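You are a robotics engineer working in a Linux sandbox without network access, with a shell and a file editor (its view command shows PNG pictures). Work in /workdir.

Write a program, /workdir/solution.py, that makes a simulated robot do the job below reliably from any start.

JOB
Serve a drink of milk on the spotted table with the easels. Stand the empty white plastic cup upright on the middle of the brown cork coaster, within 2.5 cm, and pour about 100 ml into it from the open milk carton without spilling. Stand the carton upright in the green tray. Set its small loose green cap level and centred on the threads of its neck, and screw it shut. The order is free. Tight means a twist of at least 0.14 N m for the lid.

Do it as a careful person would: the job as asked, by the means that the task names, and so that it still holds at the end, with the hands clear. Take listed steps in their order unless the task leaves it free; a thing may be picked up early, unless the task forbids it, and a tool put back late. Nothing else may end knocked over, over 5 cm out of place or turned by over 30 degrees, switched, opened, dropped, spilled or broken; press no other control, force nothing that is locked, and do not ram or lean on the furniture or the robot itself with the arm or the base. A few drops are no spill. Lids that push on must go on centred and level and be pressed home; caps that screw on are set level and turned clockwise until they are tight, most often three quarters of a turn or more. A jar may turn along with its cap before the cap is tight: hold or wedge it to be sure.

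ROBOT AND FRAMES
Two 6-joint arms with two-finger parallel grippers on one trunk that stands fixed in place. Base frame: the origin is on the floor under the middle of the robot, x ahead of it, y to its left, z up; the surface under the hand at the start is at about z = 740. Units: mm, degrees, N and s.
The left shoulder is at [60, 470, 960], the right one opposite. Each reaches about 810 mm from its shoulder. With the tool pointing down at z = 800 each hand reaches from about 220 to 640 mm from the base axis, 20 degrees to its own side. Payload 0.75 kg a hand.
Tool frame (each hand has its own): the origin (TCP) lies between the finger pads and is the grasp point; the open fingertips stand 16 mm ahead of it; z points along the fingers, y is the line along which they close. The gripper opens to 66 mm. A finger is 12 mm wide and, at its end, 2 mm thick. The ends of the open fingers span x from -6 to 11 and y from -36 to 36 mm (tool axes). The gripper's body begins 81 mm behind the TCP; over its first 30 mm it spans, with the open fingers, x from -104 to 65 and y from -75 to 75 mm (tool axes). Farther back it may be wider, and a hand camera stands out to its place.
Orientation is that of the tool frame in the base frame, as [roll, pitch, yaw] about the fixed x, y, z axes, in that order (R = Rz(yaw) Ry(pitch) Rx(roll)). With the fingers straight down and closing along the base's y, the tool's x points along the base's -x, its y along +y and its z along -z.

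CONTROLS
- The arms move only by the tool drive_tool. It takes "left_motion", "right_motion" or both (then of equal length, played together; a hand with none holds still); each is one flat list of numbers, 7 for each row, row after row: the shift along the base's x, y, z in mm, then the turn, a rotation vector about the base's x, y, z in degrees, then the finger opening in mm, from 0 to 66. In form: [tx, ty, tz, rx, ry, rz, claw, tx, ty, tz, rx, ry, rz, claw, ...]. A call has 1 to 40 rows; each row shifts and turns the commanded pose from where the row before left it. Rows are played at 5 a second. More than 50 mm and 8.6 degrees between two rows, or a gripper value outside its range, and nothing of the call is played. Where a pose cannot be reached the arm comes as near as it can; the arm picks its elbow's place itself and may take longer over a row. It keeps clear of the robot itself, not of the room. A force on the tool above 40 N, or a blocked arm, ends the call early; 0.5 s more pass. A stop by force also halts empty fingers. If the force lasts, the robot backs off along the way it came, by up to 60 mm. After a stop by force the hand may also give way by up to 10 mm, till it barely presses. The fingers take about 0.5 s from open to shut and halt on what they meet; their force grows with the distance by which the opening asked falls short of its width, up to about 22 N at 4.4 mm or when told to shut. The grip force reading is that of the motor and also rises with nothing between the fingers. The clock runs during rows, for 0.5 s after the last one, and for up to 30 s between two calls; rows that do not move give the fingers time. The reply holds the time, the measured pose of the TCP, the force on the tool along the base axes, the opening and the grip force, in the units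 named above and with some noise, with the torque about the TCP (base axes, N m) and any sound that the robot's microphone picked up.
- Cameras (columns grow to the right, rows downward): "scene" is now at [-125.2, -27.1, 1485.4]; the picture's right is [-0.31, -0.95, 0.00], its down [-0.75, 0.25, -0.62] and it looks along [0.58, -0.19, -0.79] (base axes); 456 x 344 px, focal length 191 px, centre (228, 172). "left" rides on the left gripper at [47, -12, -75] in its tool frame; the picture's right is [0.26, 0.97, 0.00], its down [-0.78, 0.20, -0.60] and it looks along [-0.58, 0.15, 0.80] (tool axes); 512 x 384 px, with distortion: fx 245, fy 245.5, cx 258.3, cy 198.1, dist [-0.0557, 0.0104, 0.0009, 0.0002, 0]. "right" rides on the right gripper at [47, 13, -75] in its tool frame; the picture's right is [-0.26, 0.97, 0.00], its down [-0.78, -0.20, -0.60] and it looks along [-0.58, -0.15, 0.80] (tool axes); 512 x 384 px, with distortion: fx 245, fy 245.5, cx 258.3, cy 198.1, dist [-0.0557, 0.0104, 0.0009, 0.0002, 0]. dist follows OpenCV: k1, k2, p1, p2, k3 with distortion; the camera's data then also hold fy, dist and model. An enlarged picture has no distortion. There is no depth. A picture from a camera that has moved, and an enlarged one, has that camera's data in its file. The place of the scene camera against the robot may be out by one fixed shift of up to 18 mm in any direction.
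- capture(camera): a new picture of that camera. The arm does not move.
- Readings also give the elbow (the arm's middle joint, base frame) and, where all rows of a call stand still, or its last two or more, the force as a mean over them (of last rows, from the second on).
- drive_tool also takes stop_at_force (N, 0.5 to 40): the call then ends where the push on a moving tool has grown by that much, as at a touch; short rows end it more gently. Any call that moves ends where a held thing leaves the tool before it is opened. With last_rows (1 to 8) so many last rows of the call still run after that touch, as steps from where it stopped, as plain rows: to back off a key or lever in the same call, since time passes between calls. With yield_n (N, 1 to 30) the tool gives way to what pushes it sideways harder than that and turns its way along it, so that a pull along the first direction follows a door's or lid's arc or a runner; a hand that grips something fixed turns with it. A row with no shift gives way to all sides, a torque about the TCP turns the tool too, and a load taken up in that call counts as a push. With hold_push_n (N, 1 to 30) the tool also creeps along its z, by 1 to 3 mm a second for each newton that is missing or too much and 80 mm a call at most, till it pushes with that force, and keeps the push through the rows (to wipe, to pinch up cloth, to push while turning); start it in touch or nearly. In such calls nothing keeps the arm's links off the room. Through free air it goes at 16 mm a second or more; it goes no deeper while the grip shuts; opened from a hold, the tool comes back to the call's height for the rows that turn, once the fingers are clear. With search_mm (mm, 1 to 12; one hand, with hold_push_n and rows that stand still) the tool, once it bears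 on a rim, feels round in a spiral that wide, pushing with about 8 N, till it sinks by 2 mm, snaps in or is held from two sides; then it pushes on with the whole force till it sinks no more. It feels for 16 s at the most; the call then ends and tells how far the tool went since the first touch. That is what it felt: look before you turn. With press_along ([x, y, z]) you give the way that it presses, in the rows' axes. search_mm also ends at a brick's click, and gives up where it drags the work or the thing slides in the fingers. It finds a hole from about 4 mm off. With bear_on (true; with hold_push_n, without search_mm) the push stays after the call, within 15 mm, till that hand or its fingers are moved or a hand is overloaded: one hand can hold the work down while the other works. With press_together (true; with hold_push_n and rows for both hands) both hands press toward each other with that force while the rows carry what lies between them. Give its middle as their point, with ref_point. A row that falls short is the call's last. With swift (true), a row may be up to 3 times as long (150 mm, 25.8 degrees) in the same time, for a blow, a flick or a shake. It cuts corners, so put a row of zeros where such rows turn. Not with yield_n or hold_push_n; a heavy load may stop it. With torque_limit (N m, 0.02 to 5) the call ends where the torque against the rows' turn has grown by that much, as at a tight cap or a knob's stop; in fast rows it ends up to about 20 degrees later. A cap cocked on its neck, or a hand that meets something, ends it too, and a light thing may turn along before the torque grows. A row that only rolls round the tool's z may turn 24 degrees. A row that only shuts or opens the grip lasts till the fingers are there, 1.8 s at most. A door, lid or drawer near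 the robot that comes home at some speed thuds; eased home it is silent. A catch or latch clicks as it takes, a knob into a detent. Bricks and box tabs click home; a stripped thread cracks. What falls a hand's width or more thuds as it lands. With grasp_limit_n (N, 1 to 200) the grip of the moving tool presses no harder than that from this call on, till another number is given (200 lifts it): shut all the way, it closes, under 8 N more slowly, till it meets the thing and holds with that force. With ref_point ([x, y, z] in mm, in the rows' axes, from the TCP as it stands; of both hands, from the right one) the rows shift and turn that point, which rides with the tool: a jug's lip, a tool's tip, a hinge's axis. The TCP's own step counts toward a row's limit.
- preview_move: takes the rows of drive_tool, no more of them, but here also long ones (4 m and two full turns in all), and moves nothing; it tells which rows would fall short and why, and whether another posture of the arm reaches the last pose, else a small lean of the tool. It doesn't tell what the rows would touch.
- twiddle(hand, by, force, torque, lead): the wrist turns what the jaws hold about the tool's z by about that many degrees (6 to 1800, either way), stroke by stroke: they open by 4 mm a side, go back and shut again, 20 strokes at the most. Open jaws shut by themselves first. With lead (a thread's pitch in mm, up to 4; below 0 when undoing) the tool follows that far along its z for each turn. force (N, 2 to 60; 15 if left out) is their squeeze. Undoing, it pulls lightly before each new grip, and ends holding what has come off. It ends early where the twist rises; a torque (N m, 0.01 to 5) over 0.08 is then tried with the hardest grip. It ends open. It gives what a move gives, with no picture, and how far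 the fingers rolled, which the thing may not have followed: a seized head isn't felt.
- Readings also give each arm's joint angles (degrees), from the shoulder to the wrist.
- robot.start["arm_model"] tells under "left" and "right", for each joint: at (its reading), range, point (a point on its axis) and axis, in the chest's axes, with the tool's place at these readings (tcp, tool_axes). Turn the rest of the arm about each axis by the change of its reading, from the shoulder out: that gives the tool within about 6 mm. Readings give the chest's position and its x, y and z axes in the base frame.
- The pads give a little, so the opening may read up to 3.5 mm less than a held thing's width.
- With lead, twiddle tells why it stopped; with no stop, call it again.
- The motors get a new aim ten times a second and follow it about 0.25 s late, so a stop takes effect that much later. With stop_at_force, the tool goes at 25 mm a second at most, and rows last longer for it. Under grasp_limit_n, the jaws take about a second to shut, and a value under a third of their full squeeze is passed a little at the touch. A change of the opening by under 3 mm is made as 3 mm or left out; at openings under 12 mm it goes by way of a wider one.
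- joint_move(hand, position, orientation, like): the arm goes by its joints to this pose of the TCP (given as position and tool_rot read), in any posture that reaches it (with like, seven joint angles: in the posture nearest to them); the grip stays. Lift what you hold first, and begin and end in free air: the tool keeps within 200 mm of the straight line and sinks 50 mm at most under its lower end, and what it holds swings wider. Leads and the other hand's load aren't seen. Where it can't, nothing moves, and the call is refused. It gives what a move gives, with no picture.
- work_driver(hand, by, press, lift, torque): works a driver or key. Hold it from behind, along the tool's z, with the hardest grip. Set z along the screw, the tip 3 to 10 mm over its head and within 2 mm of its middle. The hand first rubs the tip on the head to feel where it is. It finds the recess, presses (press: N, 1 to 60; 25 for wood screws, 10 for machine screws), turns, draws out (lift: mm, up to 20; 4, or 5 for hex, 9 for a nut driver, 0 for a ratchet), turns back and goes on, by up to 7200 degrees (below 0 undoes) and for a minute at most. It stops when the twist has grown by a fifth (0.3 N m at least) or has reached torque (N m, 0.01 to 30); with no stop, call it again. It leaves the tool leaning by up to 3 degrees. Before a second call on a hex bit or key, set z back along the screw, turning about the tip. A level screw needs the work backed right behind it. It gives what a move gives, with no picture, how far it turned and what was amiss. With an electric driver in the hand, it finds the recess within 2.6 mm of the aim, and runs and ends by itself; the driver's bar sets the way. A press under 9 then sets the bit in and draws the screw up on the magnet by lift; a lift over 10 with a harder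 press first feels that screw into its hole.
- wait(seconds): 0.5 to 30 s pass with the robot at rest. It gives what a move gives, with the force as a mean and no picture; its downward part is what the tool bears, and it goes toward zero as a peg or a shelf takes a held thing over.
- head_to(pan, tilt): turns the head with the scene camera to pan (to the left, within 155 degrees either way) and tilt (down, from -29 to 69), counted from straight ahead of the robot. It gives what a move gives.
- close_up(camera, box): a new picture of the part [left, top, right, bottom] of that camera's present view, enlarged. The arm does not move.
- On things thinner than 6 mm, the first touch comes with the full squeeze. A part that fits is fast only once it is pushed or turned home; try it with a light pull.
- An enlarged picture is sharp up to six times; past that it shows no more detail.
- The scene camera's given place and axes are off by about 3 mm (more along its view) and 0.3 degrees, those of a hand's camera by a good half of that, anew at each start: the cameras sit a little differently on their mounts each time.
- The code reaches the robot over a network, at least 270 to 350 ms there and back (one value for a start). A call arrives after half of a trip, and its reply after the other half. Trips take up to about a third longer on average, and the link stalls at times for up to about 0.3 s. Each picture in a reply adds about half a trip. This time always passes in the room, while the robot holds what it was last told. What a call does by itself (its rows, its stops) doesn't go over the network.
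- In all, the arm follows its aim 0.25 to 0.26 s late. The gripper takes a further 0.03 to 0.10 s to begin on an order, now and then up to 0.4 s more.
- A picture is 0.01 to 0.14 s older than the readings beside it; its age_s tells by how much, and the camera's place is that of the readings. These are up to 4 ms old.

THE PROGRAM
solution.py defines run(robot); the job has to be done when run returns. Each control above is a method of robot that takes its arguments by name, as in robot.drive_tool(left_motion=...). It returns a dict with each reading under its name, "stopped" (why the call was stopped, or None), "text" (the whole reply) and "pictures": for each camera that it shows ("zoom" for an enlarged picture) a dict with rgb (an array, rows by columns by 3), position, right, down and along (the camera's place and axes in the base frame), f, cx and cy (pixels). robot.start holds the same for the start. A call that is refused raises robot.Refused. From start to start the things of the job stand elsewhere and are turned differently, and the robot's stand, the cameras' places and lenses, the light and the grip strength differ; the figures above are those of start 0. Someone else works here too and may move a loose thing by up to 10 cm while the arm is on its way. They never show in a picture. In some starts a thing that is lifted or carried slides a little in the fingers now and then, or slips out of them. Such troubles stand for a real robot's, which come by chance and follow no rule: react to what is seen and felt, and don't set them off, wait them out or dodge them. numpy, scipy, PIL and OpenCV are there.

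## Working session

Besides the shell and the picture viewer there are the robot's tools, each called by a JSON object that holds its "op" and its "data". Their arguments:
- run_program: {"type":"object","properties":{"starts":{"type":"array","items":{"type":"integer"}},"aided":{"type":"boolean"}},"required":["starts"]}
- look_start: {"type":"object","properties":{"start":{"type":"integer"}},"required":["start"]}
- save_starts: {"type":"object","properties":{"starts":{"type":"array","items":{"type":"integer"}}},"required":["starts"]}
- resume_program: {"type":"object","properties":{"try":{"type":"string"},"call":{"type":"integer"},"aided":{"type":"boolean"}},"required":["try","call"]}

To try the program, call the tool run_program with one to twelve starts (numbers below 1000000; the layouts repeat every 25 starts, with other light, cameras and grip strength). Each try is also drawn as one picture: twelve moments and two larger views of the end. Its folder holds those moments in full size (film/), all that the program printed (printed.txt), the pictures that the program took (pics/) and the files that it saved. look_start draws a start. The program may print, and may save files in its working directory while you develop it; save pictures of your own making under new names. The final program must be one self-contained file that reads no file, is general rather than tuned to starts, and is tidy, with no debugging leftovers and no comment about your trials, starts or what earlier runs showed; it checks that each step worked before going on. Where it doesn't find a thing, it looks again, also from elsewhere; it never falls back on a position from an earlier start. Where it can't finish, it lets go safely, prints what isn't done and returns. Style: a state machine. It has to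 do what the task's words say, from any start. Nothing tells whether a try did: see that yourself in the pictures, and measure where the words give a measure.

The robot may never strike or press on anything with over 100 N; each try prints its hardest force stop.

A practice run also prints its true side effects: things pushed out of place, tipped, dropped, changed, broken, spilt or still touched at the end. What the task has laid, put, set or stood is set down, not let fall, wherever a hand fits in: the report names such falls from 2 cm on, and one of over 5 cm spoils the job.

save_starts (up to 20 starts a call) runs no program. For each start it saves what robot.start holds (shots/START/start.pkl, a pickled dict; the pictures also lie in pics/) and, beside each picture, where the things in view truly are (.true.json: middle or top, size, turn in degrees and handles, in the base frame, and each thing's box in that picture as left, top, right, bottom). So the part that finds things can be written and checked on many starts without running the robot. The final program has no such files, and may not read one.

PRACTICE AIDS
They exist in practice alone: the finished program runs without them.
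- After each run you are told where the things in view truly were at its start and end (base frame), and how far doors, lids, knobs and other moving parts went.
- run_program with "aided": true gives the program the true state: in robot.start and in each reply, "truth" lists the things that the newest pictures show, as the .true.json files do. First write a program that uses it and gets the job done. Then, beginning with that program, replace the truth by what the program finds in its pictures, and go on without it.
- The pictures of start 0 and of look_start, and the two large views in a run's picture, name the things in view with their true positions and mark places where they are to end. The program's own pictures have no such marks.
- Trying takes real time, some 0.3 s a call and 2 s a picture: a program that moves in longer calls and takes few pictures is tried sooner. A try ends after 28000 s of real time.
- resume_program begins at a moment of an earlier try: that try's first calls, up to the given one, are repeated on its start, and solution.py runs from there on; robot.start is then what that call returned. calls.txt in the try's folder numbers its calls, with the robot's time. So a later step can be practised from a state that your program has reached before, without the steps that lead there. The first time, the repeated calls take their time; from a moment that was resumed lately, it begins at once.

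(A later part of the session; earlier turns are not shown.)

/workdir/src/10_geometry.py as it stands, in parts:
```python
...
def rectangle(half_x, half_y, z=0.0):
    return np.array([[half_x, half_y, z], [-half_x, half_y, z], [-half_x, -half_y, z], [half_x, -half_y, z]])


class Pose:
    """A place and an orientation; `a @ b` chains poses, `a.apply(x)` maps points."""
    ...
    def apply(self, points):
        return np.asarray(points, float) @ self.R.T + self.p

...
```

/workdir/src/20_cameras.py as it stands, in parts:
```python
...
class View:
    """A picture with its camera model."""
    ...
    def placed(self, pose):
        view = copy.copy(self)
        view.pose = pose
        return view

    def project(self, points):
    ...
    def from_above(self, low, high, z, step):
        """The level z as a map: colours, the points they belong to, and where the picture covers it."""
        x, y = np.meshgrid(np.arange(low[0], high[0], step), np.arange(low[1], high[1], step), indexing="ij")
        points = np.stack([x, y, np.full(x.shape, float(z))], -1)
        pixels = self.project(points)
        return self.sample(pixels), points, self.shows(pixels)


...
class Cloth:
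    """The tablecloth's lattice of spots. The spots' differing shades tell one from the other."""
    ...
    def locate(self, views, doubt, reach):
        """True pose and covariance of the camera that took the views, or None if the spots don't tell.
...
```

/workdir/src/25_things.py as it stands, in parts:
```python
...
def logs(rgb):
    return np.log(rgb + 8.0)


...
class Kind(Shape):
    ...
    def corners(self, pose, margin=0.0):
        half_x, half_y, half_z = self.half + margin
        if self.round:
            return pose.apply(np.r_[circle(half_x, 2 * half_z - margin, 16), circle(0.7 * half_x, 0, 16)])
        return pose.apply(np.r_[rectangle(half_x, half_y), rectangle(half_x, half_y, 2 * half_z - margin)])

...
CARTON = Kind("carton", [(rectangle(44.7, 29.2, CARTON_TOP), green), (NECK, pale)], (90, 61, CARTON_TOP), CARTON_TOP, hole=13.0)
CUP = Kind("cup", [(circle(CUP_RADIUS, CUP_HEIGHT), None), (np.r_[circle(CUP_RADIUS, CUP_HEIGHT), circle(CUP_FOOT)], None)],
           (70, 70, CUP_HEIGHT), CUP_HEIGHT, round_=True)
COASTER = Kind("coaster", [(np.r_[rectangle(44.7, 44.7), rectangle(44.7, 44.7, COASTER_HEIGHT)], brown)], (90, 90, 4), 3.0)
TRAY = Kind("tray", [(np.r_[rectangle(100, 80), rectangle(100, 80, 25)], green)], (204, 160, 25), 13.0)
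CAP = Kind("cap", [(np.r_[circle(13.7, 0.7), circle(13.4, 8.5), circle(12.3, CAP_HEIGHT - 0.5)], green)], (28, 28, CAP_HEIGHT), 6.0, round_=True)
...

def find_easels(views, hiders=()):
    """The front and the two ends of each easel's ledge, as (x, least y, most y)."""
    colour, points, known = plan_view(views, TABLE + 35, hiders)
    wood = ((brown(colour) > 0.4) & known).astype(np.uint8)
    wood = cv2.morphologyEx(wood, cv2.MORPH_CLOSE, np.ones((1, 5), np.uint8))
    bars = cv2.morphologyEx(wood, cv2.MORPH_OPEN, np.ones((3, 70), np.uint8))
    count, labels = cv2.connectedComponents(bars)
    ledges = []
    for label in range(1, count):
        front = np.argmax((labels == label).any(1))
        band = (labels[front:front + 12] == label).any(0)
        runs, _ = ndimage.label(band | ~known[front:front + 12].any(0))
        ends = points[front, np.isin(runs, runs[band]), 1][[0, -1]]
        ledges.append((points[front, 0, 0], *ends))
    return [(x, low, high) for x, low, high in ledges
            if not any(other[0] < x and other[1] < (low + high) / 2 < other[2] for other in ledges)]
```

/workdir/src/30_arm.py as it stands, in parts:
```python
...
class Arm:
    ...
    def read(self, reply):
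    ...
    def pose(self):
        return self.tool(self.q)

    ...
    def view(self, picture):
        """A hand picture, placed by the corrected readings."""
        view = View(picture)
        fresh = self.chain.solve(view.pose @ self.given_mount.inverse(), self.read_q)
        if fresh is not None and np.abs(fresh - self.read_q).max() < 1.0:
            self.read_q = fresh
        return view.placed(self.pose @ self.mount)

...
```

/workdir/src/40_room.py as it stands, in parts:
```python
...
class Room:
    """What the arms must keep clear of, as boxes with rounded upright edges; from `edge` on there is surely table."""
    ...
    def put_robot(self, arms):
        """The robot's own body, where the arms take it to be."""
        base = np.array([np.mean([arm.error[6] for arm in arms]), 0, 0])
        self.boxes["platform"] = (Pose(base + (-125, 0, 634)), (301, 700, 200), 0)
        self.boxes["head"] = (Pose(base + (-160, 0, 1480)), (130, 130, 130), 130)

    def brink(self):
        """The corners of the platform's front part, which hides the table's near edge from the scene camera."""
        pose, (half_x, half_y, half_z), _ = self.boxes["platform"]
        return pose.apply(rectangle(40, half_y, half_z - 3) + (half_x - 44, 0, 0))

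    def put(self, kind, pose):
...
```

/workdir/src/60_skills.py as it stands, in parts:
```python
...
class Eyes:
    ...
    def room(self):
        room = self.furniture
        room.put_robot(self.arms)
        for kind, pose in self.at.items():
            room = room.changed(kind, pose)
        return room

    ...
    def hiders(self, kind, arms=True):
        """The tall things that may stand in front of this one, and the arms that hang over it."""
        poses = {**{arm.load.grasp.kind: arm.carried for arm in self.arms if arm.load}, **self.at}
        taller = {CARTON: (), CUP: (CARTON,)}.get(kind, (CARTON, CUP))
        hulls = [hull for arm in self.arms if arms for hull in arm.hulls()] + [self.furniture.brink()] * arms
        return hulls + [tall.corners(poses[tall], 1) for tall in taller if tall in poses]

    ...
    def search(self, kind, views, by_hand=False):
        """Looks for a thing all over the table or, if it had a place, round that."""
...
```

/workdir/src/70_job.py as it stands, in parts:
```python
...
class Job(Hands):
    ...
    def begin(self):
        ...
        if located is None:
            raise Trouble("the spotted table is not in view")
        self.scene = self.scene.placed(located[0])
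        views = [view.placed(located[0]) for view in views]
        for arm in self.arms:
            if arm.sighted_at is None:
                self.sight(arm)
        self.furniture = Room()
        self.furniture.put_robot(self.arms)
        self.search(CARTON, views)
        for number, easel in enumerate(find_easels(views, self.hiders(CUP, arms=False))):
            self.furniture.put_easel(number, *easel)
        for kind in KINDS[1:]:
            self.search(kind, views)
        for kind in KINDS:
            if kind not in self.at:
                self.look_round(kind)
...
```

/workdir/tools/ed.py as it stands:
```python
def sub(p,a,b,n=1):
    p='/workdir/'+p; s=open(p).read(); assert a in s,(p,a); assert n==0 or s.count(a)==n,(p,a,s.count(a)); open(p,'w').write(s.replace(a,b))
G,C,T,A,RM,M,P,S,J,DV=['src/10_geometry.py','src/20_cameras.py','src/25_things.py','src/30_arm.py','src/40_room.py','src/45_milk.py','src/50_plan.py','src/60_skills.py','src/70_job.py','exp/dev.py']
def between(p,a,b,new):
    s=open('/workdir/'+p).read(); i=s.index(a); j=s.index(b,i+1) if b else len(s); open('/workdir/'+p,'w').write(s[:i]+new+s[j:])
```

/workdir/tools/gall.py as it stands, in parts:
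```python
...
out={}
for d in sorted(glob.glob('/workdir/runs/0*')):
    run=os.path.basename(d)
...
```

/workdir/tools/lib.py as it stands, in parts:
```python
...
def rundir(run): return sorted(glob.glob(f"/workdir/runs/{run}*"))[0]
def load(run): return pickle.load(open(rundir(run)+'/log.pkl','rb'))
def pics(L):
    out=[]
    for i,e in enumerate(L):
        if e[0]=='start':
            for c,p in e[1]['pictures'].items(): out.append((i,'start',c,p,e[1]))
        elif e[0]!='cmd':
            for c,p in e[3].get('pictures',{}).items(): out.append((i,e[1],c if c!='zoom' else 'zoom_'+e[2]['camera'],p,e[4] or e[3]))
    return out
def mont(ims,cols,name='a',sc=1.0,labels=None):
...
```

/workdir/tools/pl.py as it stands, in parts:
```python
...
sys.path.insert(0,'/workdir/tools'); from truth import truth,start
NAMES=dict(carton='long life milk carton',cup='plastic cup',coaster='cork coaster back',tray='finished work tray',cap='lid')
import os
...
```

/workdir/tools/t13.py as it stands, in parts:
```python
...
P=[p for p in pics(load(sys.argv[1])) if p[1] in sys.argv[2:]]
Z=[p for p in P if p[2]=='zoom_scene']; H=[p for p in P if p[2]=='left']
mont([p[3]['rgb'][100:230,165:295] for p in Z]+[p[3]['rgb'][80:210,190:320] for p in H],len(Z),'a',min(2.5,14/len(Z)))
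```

```bash
cd /workdir; cat src/20_cameras.py src/40_room.py
```

```text
# ---------------------------------------------------------------- cameras and the cloth

class View:
    """A picture with its camera model."""

    def __init__(self, picture):
        self.rgb = np.ascontiguousarray(picture["rgb"], np.uint8)
        u, _, v = np.linalg.svd(np.array([picture["right"], picture["down"], picture["along"]], float).T)
        self.pose = Pose(picture["position"], u @ v)
        self.focal = np.array([picture["f"], picture.get("fy", picture["f"])], float)
        self.centre = np.array([picture["cx"], picture["cy"]], float) - 0.5
        self.dist = np.array(picture["dist"], float) if "dist" in picture else None
        self.size = np.array(self.rgb.shape[1::-1])

    def placed(self, pose):
        view = copy.copy(self)
        view.pose = pose
        return view

    def project(self, points):
        d = self.pose.local(points)
        depth = np.maximum(d[..., 2], 1e-3)
        x, y = d[..., 0] / depth, d[..., 1] / depth
        if self.dist is not None:
            k1, k2, p1, p2, k3 = self.dist
            r2 = np.minimum(x * x + y * y, 3.0)
            gain = 1 + r2 * (k1 + r2 * (k2 + r2 * k3))
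            skew_x, skew_y = np.clip(x, -2, 2), np.clip(y, -2, 2)
            x, y = (x * gain + 2 * p1 * skew_x * skew_y + p2 * (r2 + 2 * skew_x ** 2),
                    y * gain + 2 * p2 * skew_x * skew_y + p1 * (r2 + 2 * skew_y ** 2))
        return np.clip(np.stack([x, y], -1) * self.focal + self.centre, -2e4, 2e4)

    def rays(self, pixels):
        flat = (np.asarray(pixels, float) - self.centre) / self.focal
        if self.dist is not None:
            flat = cv2.undistortPoints(flat.reshape(-1, 1, 2), np.eye(3), self.dist).reshape(flat.shape)
        return unit(np.concatenate([flat, np.ones(flat.shape[:-1] + (1,))], -1) @ self.pose.R.T)

    def on_level(self, pixels, z):
        rays = self.rays(pixels)
        return self.pose.p + rays * ((z - self.pose.p[2]) / rays[..., 2])[..., None]

    def shows(self, pixels, margin=1):
        return np.all((pixels >= margin) & (pixels <= self.size - 1 - margin), -1)

    def box(self, point, radius):
        """The part of the picture, in its own shape, that holds a ball round the point."""
        depth = max(self.pose.local(point)[2], radius)
        half = self.size / 2 * np.clip(2 * radius * self.focal[0] / depth / self.size[1], 1 / 6, 1)
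        middle = np.clip(self.project(point), half, self.size - half)
        return [int(round(x)) for x in (*(middle - half), *(middle + half))]

    def sample(self, pixels):
        grid = np.asarray(pixels, np.float32)
        return cv2.remap(self.rgb.astype(np.float32), grid[..., 0], grid[..., 1], cv2.INTER_LINEAR,
                         borderMode=cv2.BORDER_REPLICATE)

    def from_above(self, low, high, z, step):
        """The level z as a map: colours, the points they belong to, and where the picture covers it."""
        x, y = np.meshgrid(np.arange(low[0], high[0], step), np.arange(low[1], high[1], step), indexing="ij")
        points = np.stack([x, y, np.full(x.shape, float(z))], -1)
        pixels = self.project(points)
        return self.sample(pixels), points, self.shows(pixels)


def disc(radius):
    return cv2.getStructuringElement(cv2.MORPH_ELLIPSE, (2 * radius + 1, 2 * radius + 1))


class Cloth:
    """The tablecloth's lattice of spots. The spots' differing shades tell one from the other."""

    CELL = 43.7 * np.array([[0.0, 1.0], [0.6, 0.5]])
    INDEX = np.linalg.inv(CELL)

    def __init__(self):
        self.origin = None
        self.known = []

    @staticmethod
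    def spots(view):
        """Rays to the spots in a picture."""
        step = 1.25
        colour, points, covered = view.from_above((100, -800), (900, 800), TABLE, step)
        colour = cv2.GaussianBlur(colour, (0, 0), 0.8)
        red = colour[..., 0]
        dark = 1 - red / np.maximum(cv2.morphologyEx(red, cv2.MORPH_CLOSE, disc(7)), 1)
        _, _, stats, centres = cv2.connectedComponentsWithStats(((dark > 0.15) & covered).astype(np.uint8))
        rows, cols = np.mgrid[-9:10, -9:10]
        radius = np.hypot(rows, cols)
        ring, core = (radius > 6.5) & (radius < 9), radius < 6.5
        found = []
        for stat, centre in zip(stats[1:], centres[1:]):
            col, row = np.round(centre).astype(int)
            patch = np.s_[row - 9:row + 10, col - 9:col + 10]
            if not 12 < stat[4] < 130 or max(stat[2:4]) > 17 or min(row, col) < 9:
                continue
            if covered[patch].shape != ring.shape or not covered[patch][ring].all():
                continue
            around = colour[patch][ring]
            r, g, b = around.mean(0)
            if around[:, 0].min() < 0.72 * r or r < 55 or b < 0.6 * r or g > 1.1 * r:
                continue
            depth = dark[patch] * core
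            weight = np.maximum(depth - 0.4 * depth.max(), 0)
            found.append(points[row, col] + step * np.array([(weight * rows).sum(), (weight * cols).sum(), 0]) / weight.sum())
        return unit(np.reshape(found, (-1, 3)) - view.pose.p)

    @classmethod
    def nearest(cls, points):
        """Indices of the lattice nodes nearest to points."""
        corners = np.floor(points @ cls.INDEX)[:, None] + np.array([[0, 0], [0, 1], [1, 0], [1, 1]])
        best = np.argmin(length(corners @ cls.CELL - points[:, None]), 1)
        return corners[np.arange(len(points)), best]

    @classmethod
    def fit(cls, rays, height, doubt):
        """Turn, place (up to a lattice step) and height of a camera, and how well they are known."""
        def ground(x):
            d = rays @ turn(x[3:]).T
            return x[:2] - d[:, :2] / d[:, 2:] * x[2]

        angles = np.linspace(-doubt, doubt, 2 * int(max(doubt, 2.5) + 0.5) + 1)
        turns = np.stack(np.meshgrid(angles, angles, angles), -1).reshape(-1, 3)
        d = np.einsum("nij,kj->nki", turn(turns), rays)
        phase = -d[..., :2] / d[..., 2:] @ (2 * np.pi * np.c_[cls.INDEX, cls.INDEX.sum(1)])
        guesses = []
        for h in height + height * np.linspace(-0.036, 0.036, 7):
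            waves = np.exp(1j * (phase * h).astype(np.float32)).sum(1)
            strength = np.abs(waves).sum(1)
            for i in np.argsort(-strength)[:2]:
                guesses.append((strength[i], np.r_[-np.angle(waves[i, :2]) / (2 * np.pi) @ cls.CELL, h, turns[i]]))
        best = None
        for _, x in sorted(guesses, key=lambda guess: -guess[0])[:4]:
            for scale in (3.0, 1.5, 0.7, 0.4):
                nodes = cls.nearest(ground(x))
                result = least_squares(lambda x: (ground(x) - nodes @ cls.CELL).ravel(), x,
                                       loss="cauchy", f_scale=scale, max_nfev=15)
                x = result.x
            miss = length(result.fun.reshape(-1, 2))
            score = np.exp(-miss ** 2 / 2).sum()
            if best is None or score > best[0]:
                spread = 0.2 * np.linalg.inv(result.jac.T @ result.jac + 1e-6 * np.eye(6))
                best = score, x, spread, np.sum(miss < 1.2)
        return best[1:]

    def shades(self, view):
        """Brightness of each spot against the cloth round it; nan where it is hidden."""
        nodes = self.origin + np.mgrid[-35:20, 0:36].reshape(2, -1).T @ self.CELL
        pixels = view.project(np.c_[nodes, np.full(len(nodes), TABLE)][:, None] + np.r_[[[0, 0, 0]], circle(10, 0, 8)])
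        red = view.sample(pixels)[..., 0]
        around = red[:, 1:].mean(1)
        plain = view.shows(pixels).all(1) & (red[:, 1:].min(1) > 0.8 * around) & (around > 70)
        return np.where(plain, red[:, 0] / np.maximum(around, 1), np.nan)

    def likeness(self, views, camera):
        total = 0.0
        for seen in (self.shades(view.placed(camera)) for view in views):
            for known in self.known:
                both = np.isfinite(seen + known)
                if both.sum() > 10:
                    total += np.corrcoef(seen[both], known[both])[0, 1] * both.sum() / 10
        return total

    def locate(self, views, doubt, reach):
        """True pose and covariance of the camera that took the views, or None if the spots don't tell.

        The views' own pose may be out by `doubt` degrees and by `reach` mm. The first camera fixes the frame.
        """
        guess = views[0].pose
        rays = np.concatenate([self.spots(view) for view in views])
        if len(rays) < 10:
            return None
        x, spread, agreeing = self.fit(rays, guess.p[2] - TABLE, doubt)
        if agreeing < max(10, 0.35 * len(rays)) or length(x[3:]) > 2 * doubt + 1:
            return None
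        R = turn(x[3:]) @ guess.R
        if self.origin is None:
            self.origin = guess.p[:2] - x[:2]
            self.known = [self.shades(view.placed(Pose((*guess.p[:2], TABLE + x[2]), R))) for view in views]
        steps = self.nearest((guess.p[:2] - self.origin - x[:2])[None]) + np.mgrid[-2:3, -2:3].reshape(2, -1).T
        cameras = [Pose((*place, TABLE + x[2]), R) for place in self.origin + x[:2] + steps @ self.CELL
                   if length(place - guess.p[:2]) < reach]
        if len(cameras) > 1:
            scores = [self.likeness(views, camera) - (2 * length((camera.p - guess.p)[:2]) / reach) ** 2 / 2 for camera in cameras]
            second, best = np.argsort(scores)[-2:]
            cameras = [cameras[best]] if scores[best] - scores[second] > 1.5 else []
        return (cameras[0], spread) if cameras else None


# ---------------------------------------------------------------- the room

AMPLE, GOOD, FAIR, LEAST = 25.0, 14.0, 9.0, 2.0


class Room:
    """What the arms must keep clear of, as boxes with rounded upright edges; from `edge` on there is surely table."""

    def __init__(self):
        self.edge = np.inf
        self.boxes = {"table": (Pose((600, 0, TABLE - 200)), (900, 2000, 200), 0)}

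    def put_robot(self, arms):
        """The robot's own body, where the arms take it to be."""
        base = np.array([np.mean([arm.error[6] for arm in arms]), 0, 0])
        self.boxes["platform"] = (Pose(base + (-125, 0, 634)), (301, 700, 200), 0)
        self.boxes["head"] = (Pose(base + (-160, 0, 1480)), (130, 130, 130), 130)

    def brink(self):
        """The corners of the platform's front part, which hides the table's near edge from the scene camera."""
        pose, (half_x, half_y, half_z), _ = self.boxes["platform"]
        return pose.apply(rectangle(40, half_y, half_z - 3) + (half_x - 44, 0, 0))

    def put(self, kind, pose):
        self.edge = min(self.edge, kind.corners(pose)[:, 0].min())
        if kind is TRAY:
            for x, y in ((1, 0), (-1, 0), (0, 1), (0, -1)):
                self.boxes[f"tray {x} {y}"] = (pose @ Pose((98 * x, 78 * y, 12.5)), (2 if x else 100, 2 if y else 80, 12.5), 0)
        else:
            self.boxes[kind.name] = (pose @ Pose((0, 0, kind.half[2])), kind.half, kind.half[0] * kind.round)
        if kind is CARTON:
            self.boxes["neck"] = (pose @ Pose((0, 0, CARTON_TOP)), (12, 12, NECK_TOP - CARTON_TOP), 12)

    def changed(self, kind, pose=None):
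        """A copy of the room with one thing elsewhere, or gone."""
        room = copy.copy(self)
        room.boxes = {name: box for name, box in self.boxes.items() if name not in (kind.name, "neck" * (kind is CARTON))}
        if pose is not None:
            room.put(kind, pose)
        return room

    def put_easel(self, number, front, low, high):
        """A ledge with the frame behind it, a board that leans back from it, and a picture on the board."""
        middle, half = (low + high) / 2, (high - low) / 2
        board = Pose((front + 13, middle, TABLE + 25), about_y(34))
        self.boxes[f"frame {number}"] = (Pose((front + 170, middle, TABLE + 25)), (168, half, 28), 0)
        self.boxes[f"board {number}"] = (board @ Pose((25, 0, 190)), (25, half, 190), 0)
        self.boxes[f"picture {number}"] = (board @ Pose((0, np.sign(middle) * 85, 225)), (19, half, 225), 0)

    def distances(self, balls, names):
        """How far each ball is from each of the named boxes."""
        poses, halves, rounds = zip(*(self.boxes[name] for name in names))
        rounds = np.array(rounds, float)[:, None]
        local = np.einsum("bnj,bji->bni", balls[:, :3] - np.array([pose.p for pose in poses])[:, None],
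                          np.array([pose.R for pose in poses]))
        out = np.abs(local) - np.array(halves, float)[:, None]
        flat = out[..., :2] + rounds[..., None]
        out = np.stack([length(np.maximum(flat, 0)) + np.minimum(flat.max(-1), 0) - rounds, out[..., 2]], -1)
        return length(np.maximum(out, 0)) + np.minimum(out.max(-1), 0) - balls[:, 3]

    def vacant(self, points):
        """Which points on the table have no furniture on them."""
        balls = np.c_[points.reshape(-1, 3)[:, :2], np.tile((TABLE + 5, 0), (points.size // 3, 1))]
        return (self.distances(balls, list(self.boxes)).min(0) > 0).reshape(points.shape[:-1])

    def floor_gap(self, points):
        """How far points just above the table are from all that stands on it, and from its edge."""
        names = [name for name in self.boxes if name != "table"]
        return min(self.distances(np.c_[points, np.zeros(len(points))], names).min(), points[:, 0].min() - self.edge + GOOD + 20)

    def gaps(self, arm, path, opening=66.0, load=None, near=(), other=None):
        """Least distance, at each posture of a path, to the boxes and to the `other` arm's balls.

        The fingers and the load may come `near` the named boxes.
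        """
        names = list(self.boxes)
        balls = np.array([arm.balls(q, opening) for q in path])
        exempt = np.arange(balls.shape[1]) < 2 * len(arm.FINGER)
        if load is not None:
            carried = np.array([np.c_[arm.tool(q).apply(load), np.zeros(len(load))] for q in path])
            balls, exempt = np.concatenate([balls, carried], 1), np.r_[exempt, [True] * len(load)]
        gaps = self.distances(balls.reshape(-1, 4), names).reshape(len(names), len(path), -1)
        least = np.where((np.isin(names, near)[:, None] & exempt)[:, None], np.inf, gaps).min((0, 2))
        if other is not None:
            ours = balls[:, :, None]
            least = np.minimum(least, (length(ours[..., :3] - other[:, :3]) - ours[..., 3] - other[:, 3]).min((1, 2)) - 10)
        return least

    def merit(self, arm, path, *args, had=np.inf, **options):
        """How much room a path leaves, to things and to the arm's limits, in mm. Its start needs no more than it `had`."""
        if path is None:
            return -np.inf
        gaps = self.gaps(arm, path, *args, **options)
        return min(gaps[int(gaps[0] > had - 6):].min(), 2 * arm.ease(path), AMPLE)

    def route(self, arm, goal, other, margin=30.0):
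        """Postures, joined by straight joint moves, that take an empty hand to the goal posture; or None.

        Two trees grow from the ends towards random postures and each other. Near the ends, less room is asked.
        """
        ends = np.array([arm.q, goal])
        room_at_ends = self.gaps(arm, ends, arm.claw, other=other) - 2
        tools = np.array([arm.tool(q).p for q in ends])

        def reach(start, end):
            """The part of a straight move that is free."""
            path = np.linspace(start, end, int(np.abs(end - start).max() / 2.5) + 2)
            away = length(np.array([arm.tool(q).p for q in path])[:, None] - tools)
            need = np.minimum(margin, (room_at_ends + 0.12 * away).min(1))
            blocked = np.r_[False, self.gaps(arm, path[1:], arm.claw, other=other) < need[1:], True]
            return path[np.argmax(blocked) - 1], not blocked[:-1].any()

        def grow(tree, target):
            branch = min(tree, key=lambda branch: length((branch[-1] - target) * (3, 3, 2, 1, 1, 0.5)))
            end, arrived = reach(branch[-1], target)
            tree.append(branch + [end])
            return arrived

        random = np.random.default_rng(0)
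        low = np.maximum(ends.min(0) - (20, 40, 40, 20, 20, 20), arm.chain.low + arm.MARGIN)
        high = np.minimum(ends.max(0) + (20, 5, 10, 20, 20, 20), arm.chain.high - 5)
        trees = [[[q]] for q in ends]
        for attempt in range(500):
            ours, theirs = trees[attempt % 2], trees[1 - attempt % 2]
            if attempt:
                grow(ours, ours[0][0] + random.uniform(0.2, 1) * (random.uniform(low, high) - ours[0][0]))
            if grow(theirs, ours[-1][-1]):
                break
        else:
            return None
        stops, route = trees[0][-1] + trees[1][-1][-2::-1], [ends[0]]
        while len(stops) > 1:
            stops = stops[next((i for i in range(len(stops) - 1, 1, -1) if reach(stops[0], stops[i])[1]), 1):]
            route.append(stops[0])
        for part, joints, i in product((1, 0.5, 0.5, 0.3), ([2], [1], [0], [3, 4, 5]), range(1, len(route) - 1)):
            tighter = route[i].copy()
            tighter[joints] += part * ((route[i - 1] + route[i + 1]) / 2 - route[i])[joints]
            if reach(route[i - 1], tighter)[1] and reach(tighter, route[i + 1])[1]:
                route[i] = tighter
        return route[1:]


def surface(kind):
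    """Points that stand for a carried thing."""
    half_x, half_y, half_z = kind.half
    if kind.round:
        return np.r_[circle(half_x, 2 * half_z, 12), circle(0.7 * half_x, 0, 8)]
    ring = np.r_[rectangle(half_x, half_y), rectangle(half_x / 3, half_y), [[half_x, 0, 0], [-half_x, 0, 0]]]
    return np.concatenate([ring + z * UP for z in np.linspace(0, 2 * half_z, 8)])
```

```bash
cd /workdir; cat > /tmp/tv.py <<'E'
exec(open('tools/lib.py').read())
ims=[]
for run in sys.argv[1:]:
    L=load(run)
    fits=[(i,e) for i,e in enumerate(L) if e[0]=='cmd' and e[1]=='fit' and e[2]=='TRAY']
    i,e=fits[0]
    pic=[p for p in pics(L) if p[0]<i][-1]
    n,c,p0,R0,p1,R1,vs,sh,hid=e[3]
    v=View(pic[3]).placed(Pose(*vs[0]))
    im=cv2.resize(v.rgb,None,fx=1.5,fy=1.5).copy()
    for z in (0,25):
        px=v.project(Pose(p1,R1).apply(rectangle(100,80,z)))*1.5
        cv2.polylines(im,[px.astype(int)],True,(255,0,0),1)
    for h in hid[-3:]:
        cv2.polylines(im,[cv2.convexHull((v.project(h)*1.5).astype(np.float32)).astype(int)],True,(255,255,0),1)
    ims+= [cv2.resize(v.rgb,None,fx=1.5,fy=1.5),im]
mont(ims,2)
E
python /tmp/tv.py 043_start14 043_start24; grep -h -m1 "fit TRAY" runs/04[01]*/debug.txt | cut -c1-170;  grep -h -m1 "fit CARTON " runs/04[01]*/debug.txt | cut -c1-170
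```

```text
[9 7]   fit TRAY confirm sh 0.70 d [-1.  -0.9  0.  -0.  -0.   1.2] mid [332.   31.6 752.5] 0 0 true ([340.0, 40.0, 752.0], -90.0, 0)
[9 7]   fit TRAY confirm sh 0.65 d [ 0.1 -0.2  0.   0.   0.   0.1] mid [338.7  87.1 752.5] 0 0 true ([290.0, 90.0, 752.0], -90.0, 0)
[9 8]   fit TRAY confirm sh 0.67 d [ 0.1  0.3 -0.   0.   0.  -0.2] mid [334.7 139.5 752.5] 0 0 true ([340.0, 140.0, 752.0], -90.0, 0)
[9 8]   fit TRAY confirm sh 0.72 d [ 0.1 -0.1 -0.   0.   0.  -0.1] mid [332.5  93.  752.5] 0 0 true ([340.0, 90.0, 752.0], -90.0, 0)
[9 8]   fit TRAY confirm sh 0.71 d [-0.8 -0.3 -0.  -0.   0.   0.1] mid [396.3  87.2 752.5] 0 0 true ([390.0, 90.0, 752.0], -90.0, 0)
[9 8]   fit TRAY confirm sh 0.69 d [-0.1 -0.  -0.  -0.   0.   0.1] mid [348.9  45.2 752.5] 0 0 true ([340.0, 40.0, 752.0], -90.0, 0)
[9 7]   fit TRAY confirm sh 0.70 d [-0.1  0.  -0.   0.  -0.   0. ] mid [340.8  34.3 752.5] 0 0 true ([340.0, 40.0, 752.0], -90.0, 0)
[9 8]   fit TRAY confirm sh 0.62 d [-2.5 -0.4 -0.   0.  -0.  -0.5] mid [302.9  96.5 752.5] 0 0 true ([290.0, 90.0, 752.0], -90.0, 0)
[7 7]   fit CARTON confirm sh 0.98 d [ 0.1 -0.1 -0.  -0.   0.   0.1] mid [ 480.7 -130.9  841.7] 108 0 true ([487.0, -122.0, 842.0], 107.0, 0)
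[7 7]   fit CARTON confirm sh 0.93 d [-0.   0.3  0.  -0.  -0.   0. ] mid [262.  -96.2 841.8] 107 0 true ([246.0, -93.0, 842.0], 107.0, 0)
[7 8]   fit CARTON confirm sh 0.97 d [ 0.   0.1  0.   0.  -0.   0. ] mid [397.9 -24.6 841.8] 11 0 true ([405.0, -24.0, 842.0], 11.0, 0)
[7 8]   fit CARTON confirm sh 0.86 d [ 0.1  0.2 -0.   0.   0.   0. ] mid [425.8 -67.1 841.7] 18 0 true ([435.0, -70.0, 842.0], 18.0, 0)
[7 8]   fit CARTON confirm sh 0.94 d [ 0.1  0.6  0.  -0.  -0.   0.1] mid [348.8 -72.8 841.8] 100 0 true ([342.0, -70.0, 842.0], 100.0, 0)
[7 8]   fit CARTON confirm sh 0.96 d [-0.1  0.   0.   0.  -0.   0.1] mid [ 317.3 -146.1  841.8] 9 0 true ([310.0, -151.0, 842.0], 9.0, 0)
[7 7]   fit CARTON confirm sh 0.98 d [-0.2  0.2  0.  -0.  -0.  -0.1] mid [ 264.7 -163.   841.8] 117 0 true ([266.0, -157.0, 842.0], 117.0, 0)
[7 8]   fit CARTON confirm sh 0.97 d [-0.1  0.3  0.  -0.  -0.  -0.1] mid [339.1 -90.2 841.8] 107 0 true ([349.0, -96.0, 842.0], -73.0, 0)
```

View /workdir/view/a.png

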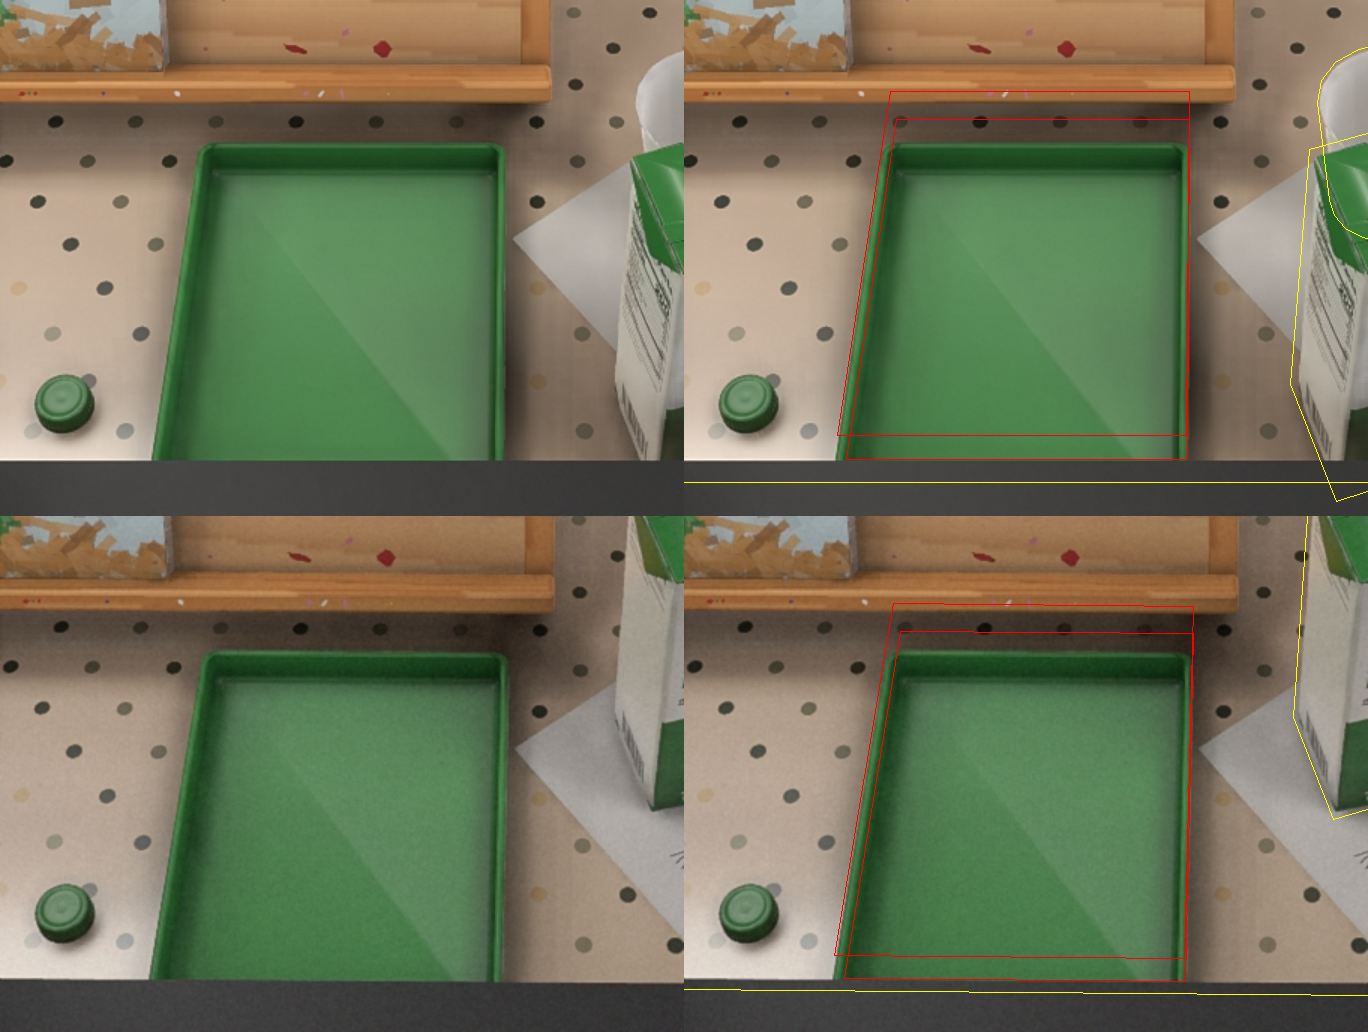

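```bash
cd /workdir; ls tools exp; ls runs | tr '\n' ' '; cat tools/cp.py tools/ed.py; du -sh runs; df -h /workdir | tail -1
```

```text
exp:
base.py
cupg.py
dev.py
e1.py
e10.py
e11.py
e12.py
e13.py
e14.py
e2.py
e3.py
e4.py
e5.py
e6.py
e7.py
e8.py
e9.py
e_slip.py
e_twist.py
keep.py
vis.py
x.py

tools:
b.sh
c1.py
cal.pkl
col.py
cp.py
cupfit.py
ed.py
f1.py
f2.py
f3.py
f4.py
fr.py
gall.py
ge.py
gv.py
hull.py
j1.py
j2.py
lat.py
lat2.py
lat3.py
lat4.py
lay.py
lib.py
mont.py
p1.py
pe.py
pl.py
pl2.py
pv.py
r.sh
s.py
t1.py
t10.py
t11.py
t12.py
t13.py
t2.py
t3.py
t4.py
t5.py
t6.py
t7.py
t8.py
t9.py
truth.py
u.py
v1.py
v2.py
v8.pkl
003_start0 004_start12 005_start0 005_start16 005_start9 006_start9 007_start9 008_start9 010_start100 011_start0 012_start0 013_start0 014_start0 015_start0 016_start0 017_start0 018_start0 019_start0 020_start0 021_start0 022_start0 023_start0 024_start1 024_start12 024_start15 024_start2 024_start3 024_start8 025_start15 026_start8 027_start8 028_start0 028_start15 028_start8 029_start1 029_start12 029_start15 029_start2 029_start3 029_start8 030_start1 031_start8 032_start8 033_start1 033_start10 033_start15 033_start4 033_start5 033_start7 034_start1 035_start10 036_start4 038_start10 039_start11 039_start13 039_start14 039_start20 039_start23 039_start6 040_start14 041_start13 041_start14 041_start17 041_start18 041_start19 041_start21 041_start22 041_start24 042_start1 042_start2 043_start14 043_start24 exec(open('/workdir/tools/lib.py').read())
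class _Rb: Refused=RuntimeError
def checkpoint(path):
    class U(pickle.Unpickler):
        def persistent_load(s,k): return _Rb() if k=='ROBOT' else eval(k)
        def find_class(s,m,n): return globals()[n] if n in globals() and m not in ('builtins','collections') and not m.startswith('numpy') else super().find_class(m,n)
    return U(open(path,'rb')).load()[2]
def limit(room,arm,path,opening,near=()):
    out={}
    for name in room.boxes:
        r=copy.copy(room); r.boxes={name:room.boxes[name]}
        out[name]=r.gaps(arm,path,opening,near=near).min()
    out['ease']=2*arm.ease(path)
    return ' '.join(f'{k}={v:.0f}' for k,v in sorted(out.items(),key=lambda x:x[1])[:3])
def sub(p,a,b,n=1):
    p='/workdir/'+p; s=open(p).read(); assert a in s,(p,a); assert n==0 or s.count(a)==n,(p,a,s.count(a)); open(p,'w').write(s.replace(a,b))
G,C,T,A,RM,M,P,S,J,DV=['src/10_geometry.py','src/20_cameras.py','src/25_things.py','src/30_arm.py','src/40_room.py','src/45_milk.py','src/50_plan.py','src/60_skills.py','src/70_job.py','exp/dev.py']
def between(p,a,b,new):
    s=open('/workdir/'+p).read(); i=s.index(a); j=s.index(b,i+1) if b else len(s); open('/workdir/'+p,'w').write(s[:i]+new+s[j:])
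4.8G	runs
/dev/vda        252G  6.5G   75G   8% /
```

```bash
cd /workdir; cat > /tmp/e1.py <<'E'
exec(open('/workdir/tools/ed.py').read())
between(RM,'    def put_robot(self, arms):','    def put(self, kind, pose):','''    def put_robot(self, front):
        """The robot's own body. Its platform hides the table's near edge from the scene camera, as far as the `brink`."""
        self.boxes["platform"] = (Pose((front - 300, 0, PLATFORM - 200)), (301, 700, 201), 0)
        self.boxes["head"] = (Pose((front - 335, 0, 1480)), (130, 130, 130), 130)
        self.brink = rectangle(40, 700, PLATFORM) + (front - 38, 0, 0)

''')
sub(RM,'        self.edge = np.inf\n','        self.edge, self.brink = np.inf, None\n')
sub(S,'''        room = self.furniture
        room.put_robot(self.arms)
''','''        room = self.furniture
''')
sub(S,'self.furniture.brink()','self.furniture.brink')
sub(J,'self.furniture.put_robot(self.arms)','self.furniture.put_robot(find_platform(views[0]))')
sub(T,'def find_easels(','''def find_platform(view):
    """How far forward the robot's dark platform reaches."""
    colour, points, _ = view.from_above((135, 20), (215, 320), PLATFORM, 1.0)
    light = np.median(logs(colour).mean(-1), 1)
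    return points[np.argmax(light[4:] - light[:-4]) + 2, 0, 0]


def find_easels(''')
E
python /tmp/e1.py; grep -n "TABLE =" -B3 -A3 src/10_geometry.py; cat src/10_geometry.py | head -40
```

```text
14-from scipy.optimize import least_squares
15-from scipy.spatial.transform import Rotation
16-
17:TABLE = 740.0
18-UP = np.array([0.0, 0.0, 1.0])
19-
20-
"""Serves a drink of milk: cup onto the coaster, 100 ml poured, carton into the tray, cap screwed on.

Units are mm, degrees and s. All places are kept in one table frame, which is tied to the
spots of the tablecloth: every picture that shows spots gives its camera's true pose, and
so corrects the arms' readings.
"""
import copy
from collections import Counter, namedtuple
from itertools import islice, product

import cv2
import numpy as np
from scipy import ndimage
from scipy.optimize import least_squares
from scipy.spatial.transform import Rotation

TABLE = 740.0
UP = np.array([0.0, 0.0, 1.0])


class Trouble(Exception):
    """A step did not work; it may be tried again."""


class Stopped(Trouble):
    """The robot ended a move early."""


# ---------------------------------------------------------------- geometry

def turn(vector):
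    return Rotation.from_rotvec(np.radians(vector)).as_matrix()


def turn_of(matrix):
    return np.degrees(Rotation.from_matrix(matrix).as_rotvec())


def about_z(angle):
    c, s = np.cos(np.radians(angle)), np.sin(np.radians(angle))
```

```bash
cd /workdir; sed -i 's/^TABLE = 740.0$/TABLE, PLATFORM = 740.0, 833.0/' src/10_geometry.py; cat > tools/bg.py <<'E'
# replay of the vision in begin on logged runs
exec(open('/workdir/tools/lib.py').read())
import os
NM=dict(carton='long life milk carton',cup='plastic cup',coaster='cork coaster back',tray='finished work tray',cap='lid')
for d in sorted(glob.glob('/workdir/runs/0*')):
    if not any(os.path.basename(d).startswith(a) for a in sys.argv[1:]): continue
    L=pickle.load(open(d+'/log.pkl','rb'))
    P=[p for p in pics(L)]
    sc=[p for p in P if p[1]=='begin' and p[2]=='scene']
    if not sc: continue
    zs=[p for p in P if p[1]=='begin' and p[2]=='zoom_scene']
    cl=Cloth(); cl.locate([View(L[0][1]['pictures']['scene'])],1.0,14)
    views=[View(p[3]) for p in zs[:2]]
    loc=cl.locate(views,1.0,17); views=[v.placed(loc[0]) for v in views]
    tr={t['name']:t for e in L[:12] if e[0]!='cmd' for t in (e[1] if e[0]=='start' else e[3]).get('truth',[])}
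    room=Room(); fr=find_platform(views[0]); room.put_robot(fr)
    c=CARTON.search(views,[room.brink],room.vacant)[0]; off=c.p[:2]-tr[NM['carton']]['centre'][:2]
    out=f'{os.path.basename(d)} off {off} front-off {fr-off[0]:.1f} '
    for k in (TRAY,COASTER,CAP,CUP):
        r=k.search(views,[room.brink]+[CARTON.corners(c,1)],room.vacant)
        out+=f' {k.name} '+(f'{np.round(r[0].p[:2]-off-tr[NM[k.name]]["centre"][:2])} {r[1]:.2f}' if r and NM[k.name] in tr else '-')
    print(out,flush=True)
E
python tools/bg.py 029 033 039 041 043
```

```text
029_start1 off [-1.22 12.97] front-off 189.2  tray [ 3. -1.] 0.58 coaster [ 0. -2.] 0.97 cap [ 1. -1.] 0.95 cup [ 2. -1.] 0.93
029_start12 off [7.17 5.12] front-off 176.8  tray [3. 1.] 0.49 coaster [ 0. -1.] 0.97 cap [ 0. -1.] 0.95 cup [ 2. -1.] 0.83
029_start15 off [-5.14  4.75] front-off 191.1  tray [ 1. -1.] 0.43 coaster [ 1. -2.] 0.96 cap [ 1. -1.] 0.93 cup [ 2. -2.] 0.92
029_start2 off [ -5.55 -10.74] front-off 178.5  tray [-0. -0.] 0.54 coaster [ 0. -1.] 0.92 cap [ 0. -0.] 0.76 cup [ 1. -1.] 0.85
029_start3 off [-2.83  8.75] front-off 201.8  tray [-2.  0.] 0.75 coaster [ 0. -0.] 0.70 cap [0. 0.] 0.95 cup [ 1. -0.] 0.69
029_start8 off [3.3  9.87] front-off 154.7  tray [ 2. -0.] 0.71 coaster [-0. -1.] 0.99 cap [ 0. -0.] 0.97 cup [ 1. -1.] 0.97
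033_start1 off [-1.16 12.99] front-off 189.2  tray [ 3. -1.] 0.64 coaster [ 0. -2.] 0.97 cap [ 1. -1.] 0.95 cup [ 2. -1.] 0.95
033_start10 off [ 1.25 -4.29] front-off 178.8  tray [2. 1.] 0.63 coaster [0. 1.] 0.97 cap [0. 1.] 0.95 cup [2. 1.] 0.72
033_start15 off [-5.18  4.75] front-off 191.2  tray [ 2. -0.] 0.38 coaster [ 1. -2.] 0.96 cap [ 1. -1.] 0.93 cup [ 2. -2.] 0.92
033_start4 off [-7.79  3.53] front-off 201.8  tray [ 2. -1.] 0.50 coaster [-1. -0.] 0.89 cap [-1. -0.] 0.93 cup [ 1. -1.] 0.93
033_start5 off [ 2.65 10.66] front-off 178.3  tray [-1.  1.] 0.68 coaster [-0. -0.] 0.96 cap [-1.  0.] 1.00 cup [ 1. -0.] 0.80
033_start7 off [-2.45  9.04] front-off 178.5  tray [ 2. -1.] 0.70 coaster [-0. -1.] 0.96 cap [ 0. -1.] 0.93 cup [ 1. -1.] 0.80
039_start11 off [-13.27  -5.  ] front-off 191.3  tray [-0.  0.] 0.67 coaster [-0. -0.] 0.67 cap [0. 0.] 0.91 cup [ 1. -0.] 0.95
039_start13 off [-6.47 -8.86] front-off 176.5  tray [1. 0.] 0.67 coaster [-1. -0.] 0.95 cap [-1.  0.] 0.91 cup [ 1. -1.] 0.88
039_start14 off [16.08 -3.52] front-off 176.9  tray [-2.  1.] 0.69 coaster [-1. -0.] 0.92 cap [-0.  1.] 1.00 cup [1. 1.] 0.36
039_start20 off [7.64 0.98] front-off 177.4  tray [2. 0.] 0.68 coaster [-0. -0.] 1.00 cap [-0.  0.] 0.95 cup [ 10. 534.] 0.33
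039_start23 off [-2.18 -6.81] front-off 201.2  tray [1. 0.] 0.58 coaster [-1. -0.] 0.97 cap [-1.  0.] 0.93 cup [ 1. -1.] 0.96
039_start6 off [-5.24  4.48] front-off 178.2  tray [2. 2.] 0.56 coaster [-0. -1.] 0.97 cap [ 0. -0.] 0.93 cup [ 1. -1.] 0.98
041_start13 off [-6.36 -8.76] front-off 176.4  tray [-1.  1.] 0.56 coaster [-1. -0.] 0.95 cap [-1.  0.] 0.93 cup [ 1. -1.] 0.90
041_start14 off [16.07 -3.51] front-off 176.9  tray [-2.  1.] 0.69 coaster [-1. -0.] 0.92 cap [-0.  1.] 1.00 cup [1. 1.] 0.36
041_start17 off [-7.13 -0.65] front-off 177.1  tray [ 2. -0.] 0.50 coaster [-1. -0.] 0.96 cap [-0.  0.] 0.98 cup [ 1. -0.] 0.97
041_start18 off [-9.27  2.75] front-off 176.3  tray [2. 0.] 0.70 coaster [-1. -0.] 0.89 cap [-0.  0.] 0.94 cup [ 1. -0.] 0.95
041_start19 off [ 6.72 -3.34] front-off 188.3  tray [0. 1.] 0.74 coaster [0. 0.] 0.97 cap [1. 1.] 0.95 cup [2. 0.] 0.94
041_start21 off [7.37 4.84] front-off 176.6  tray [2. 0.] 0.67 coaster [-1. -0.] 1.00 cap [-0.  0.] 0.93 cup [2. 0.] 0.93
041_start22 off [-1.06 -6.15] front-off 179.1  tray [2. 0.] 0.64 coaster [  78. -171.] 0.30 cap [-0.  0.] 0.93 cup [ 1. -0.] 0.92
041_start24 off [-9.75  5.52] front-off 177.8  tray [25.  1.] 0.47 coaster [0. 1.] 0.99 cap [0. 1.] 1.00 cup [1. 0.] 0.94
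043_start14 off [16.03 -3.48] front-off 177.0  tray [26.  1.] 0.49 coaster [-0.  0.] 0.96 cap [-0.  1.] 1.00 cup [1. 1.] 0.43
043_start24 off [-9.64  5.47] front-off 177.6  tray [24.  1.] 0.45 coaster [-0.  1.] 0.99 cap [-0.  1.] 1.00 cup [1. 0.] 0.95
```

```bash
cd /workdir; cat > /tmp/pf.py <<'E'
exec(open('/workdir/tools/lib.py').read())
ims=[];lab=[]
for r in ['029_start1','029_start3','029_start8','041_start18']:
    L=load(r); s=L[0][1]
    sc=[p for p in pics(L) if p[1]=='begin' and p[2]=='scene'][0]
    print(r,s['chest position'],sc[3]['position'],s['arm_model']['left']['point'][:2])
    zs=[p for p in pics(L) if p[1]=='begin' and p[2]=='zoom_scene']
    ims+=[sc[3]['rgb'],cv2.resize(zs[0][3]['rgb'],(456,344))]; lab+=[r,r]
mont(ims,4,labels=lab,sc=0.8)
E
python /tmp/pf.py
```

```text
029_start1 [0.0, -0.1, 960.0] [-118.4    0.  1488.5] [[60.0, 470.0, -48.0], [60.0, 470.0, 0.0]]
029_start3 [-0.0, -0.2, 959.9] [-118.3    0.2 1488.5] [[60.0, 470.0, -48.0], [60.0, 470.0, 0.0]]
029_start8 [0.2, -0.1, 959.8] [-118.5   -0.2 1488.3] [[60.0, 470.0, -48.1], [60.0, 470.0, 0.0]]
041_start18 [0.1, -0.0, 960.2] [-118.5   -0.1 1488.2] [[60.0, 470.0, -48.1], [60.0, 470.0, 0.0]]
```

View /workdir/view/a.png

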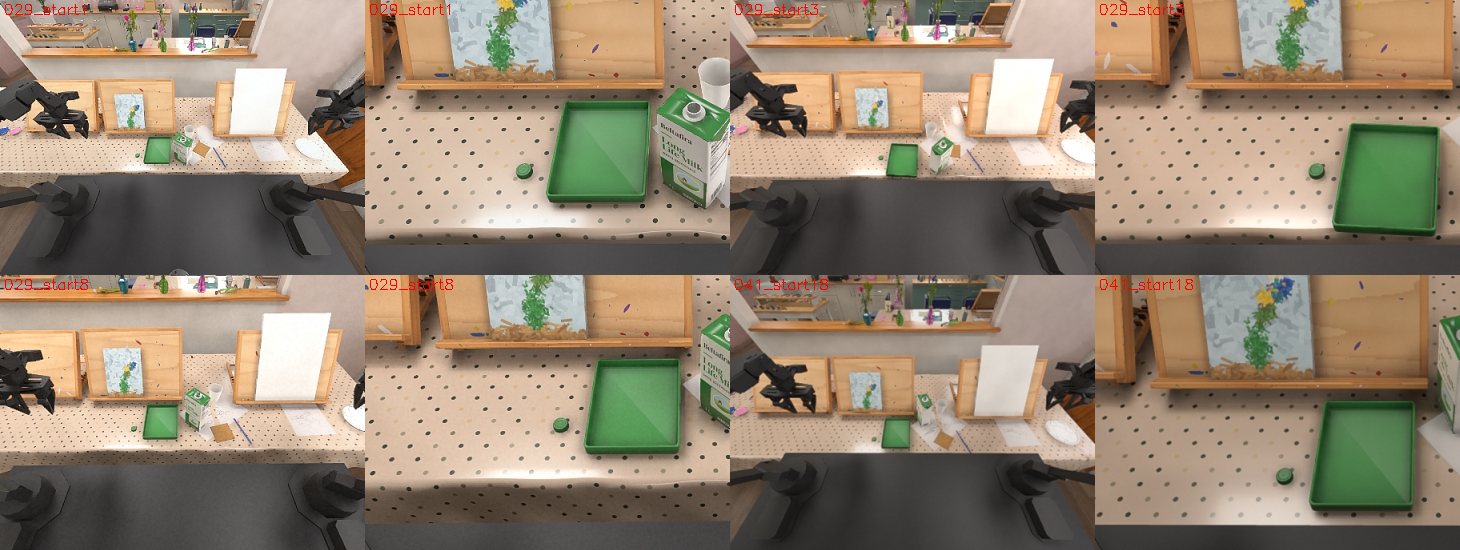

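```bash
cd /workdir; cat > /tmp/pf.py <<'E'
exec(open('/workdir/tools/lib.py').read())
ims=[];lab=[]
for r in ['029_start1','029_start3','029_start8','041_start18']:
    L=load(r); s=L[0][1]
    sc=[p for p in pics(L) if p[1]=='begin' and p[2]=='scene'][0]
    v=View(sc[3]); print(r,v.focal,v.pose.p,v.pose.R[:,2])
    c,p,k=v.from_above((-100,-800),(400,800),833,2.0)
    c=c[::-1,::-1].copy(); c[int((400-175)/2),::8]=(255,0,0)
    ims.append(c); lab.append(r)
mont(ims,2,labels=lab,sc=0.9)
E
python /tmp/pf.py
```

```text
029_start1 [171.1 171.1] [-118.4    0.  1488.5] [ 0.64  0.   -0.77]
029_start3 [193.3 193.3] [-118.3    0.2 1488.5] [ 0.64  0.   -0.77]
029_start8 [235.3 235.3] [-118.5   -0.2 1488.3] [ 0.64 -0.   -0.77]
041_start18 [177.8 177.8] [-118.5   -0.1 1488.2] [ 0.64 -0.   -0.77]
```

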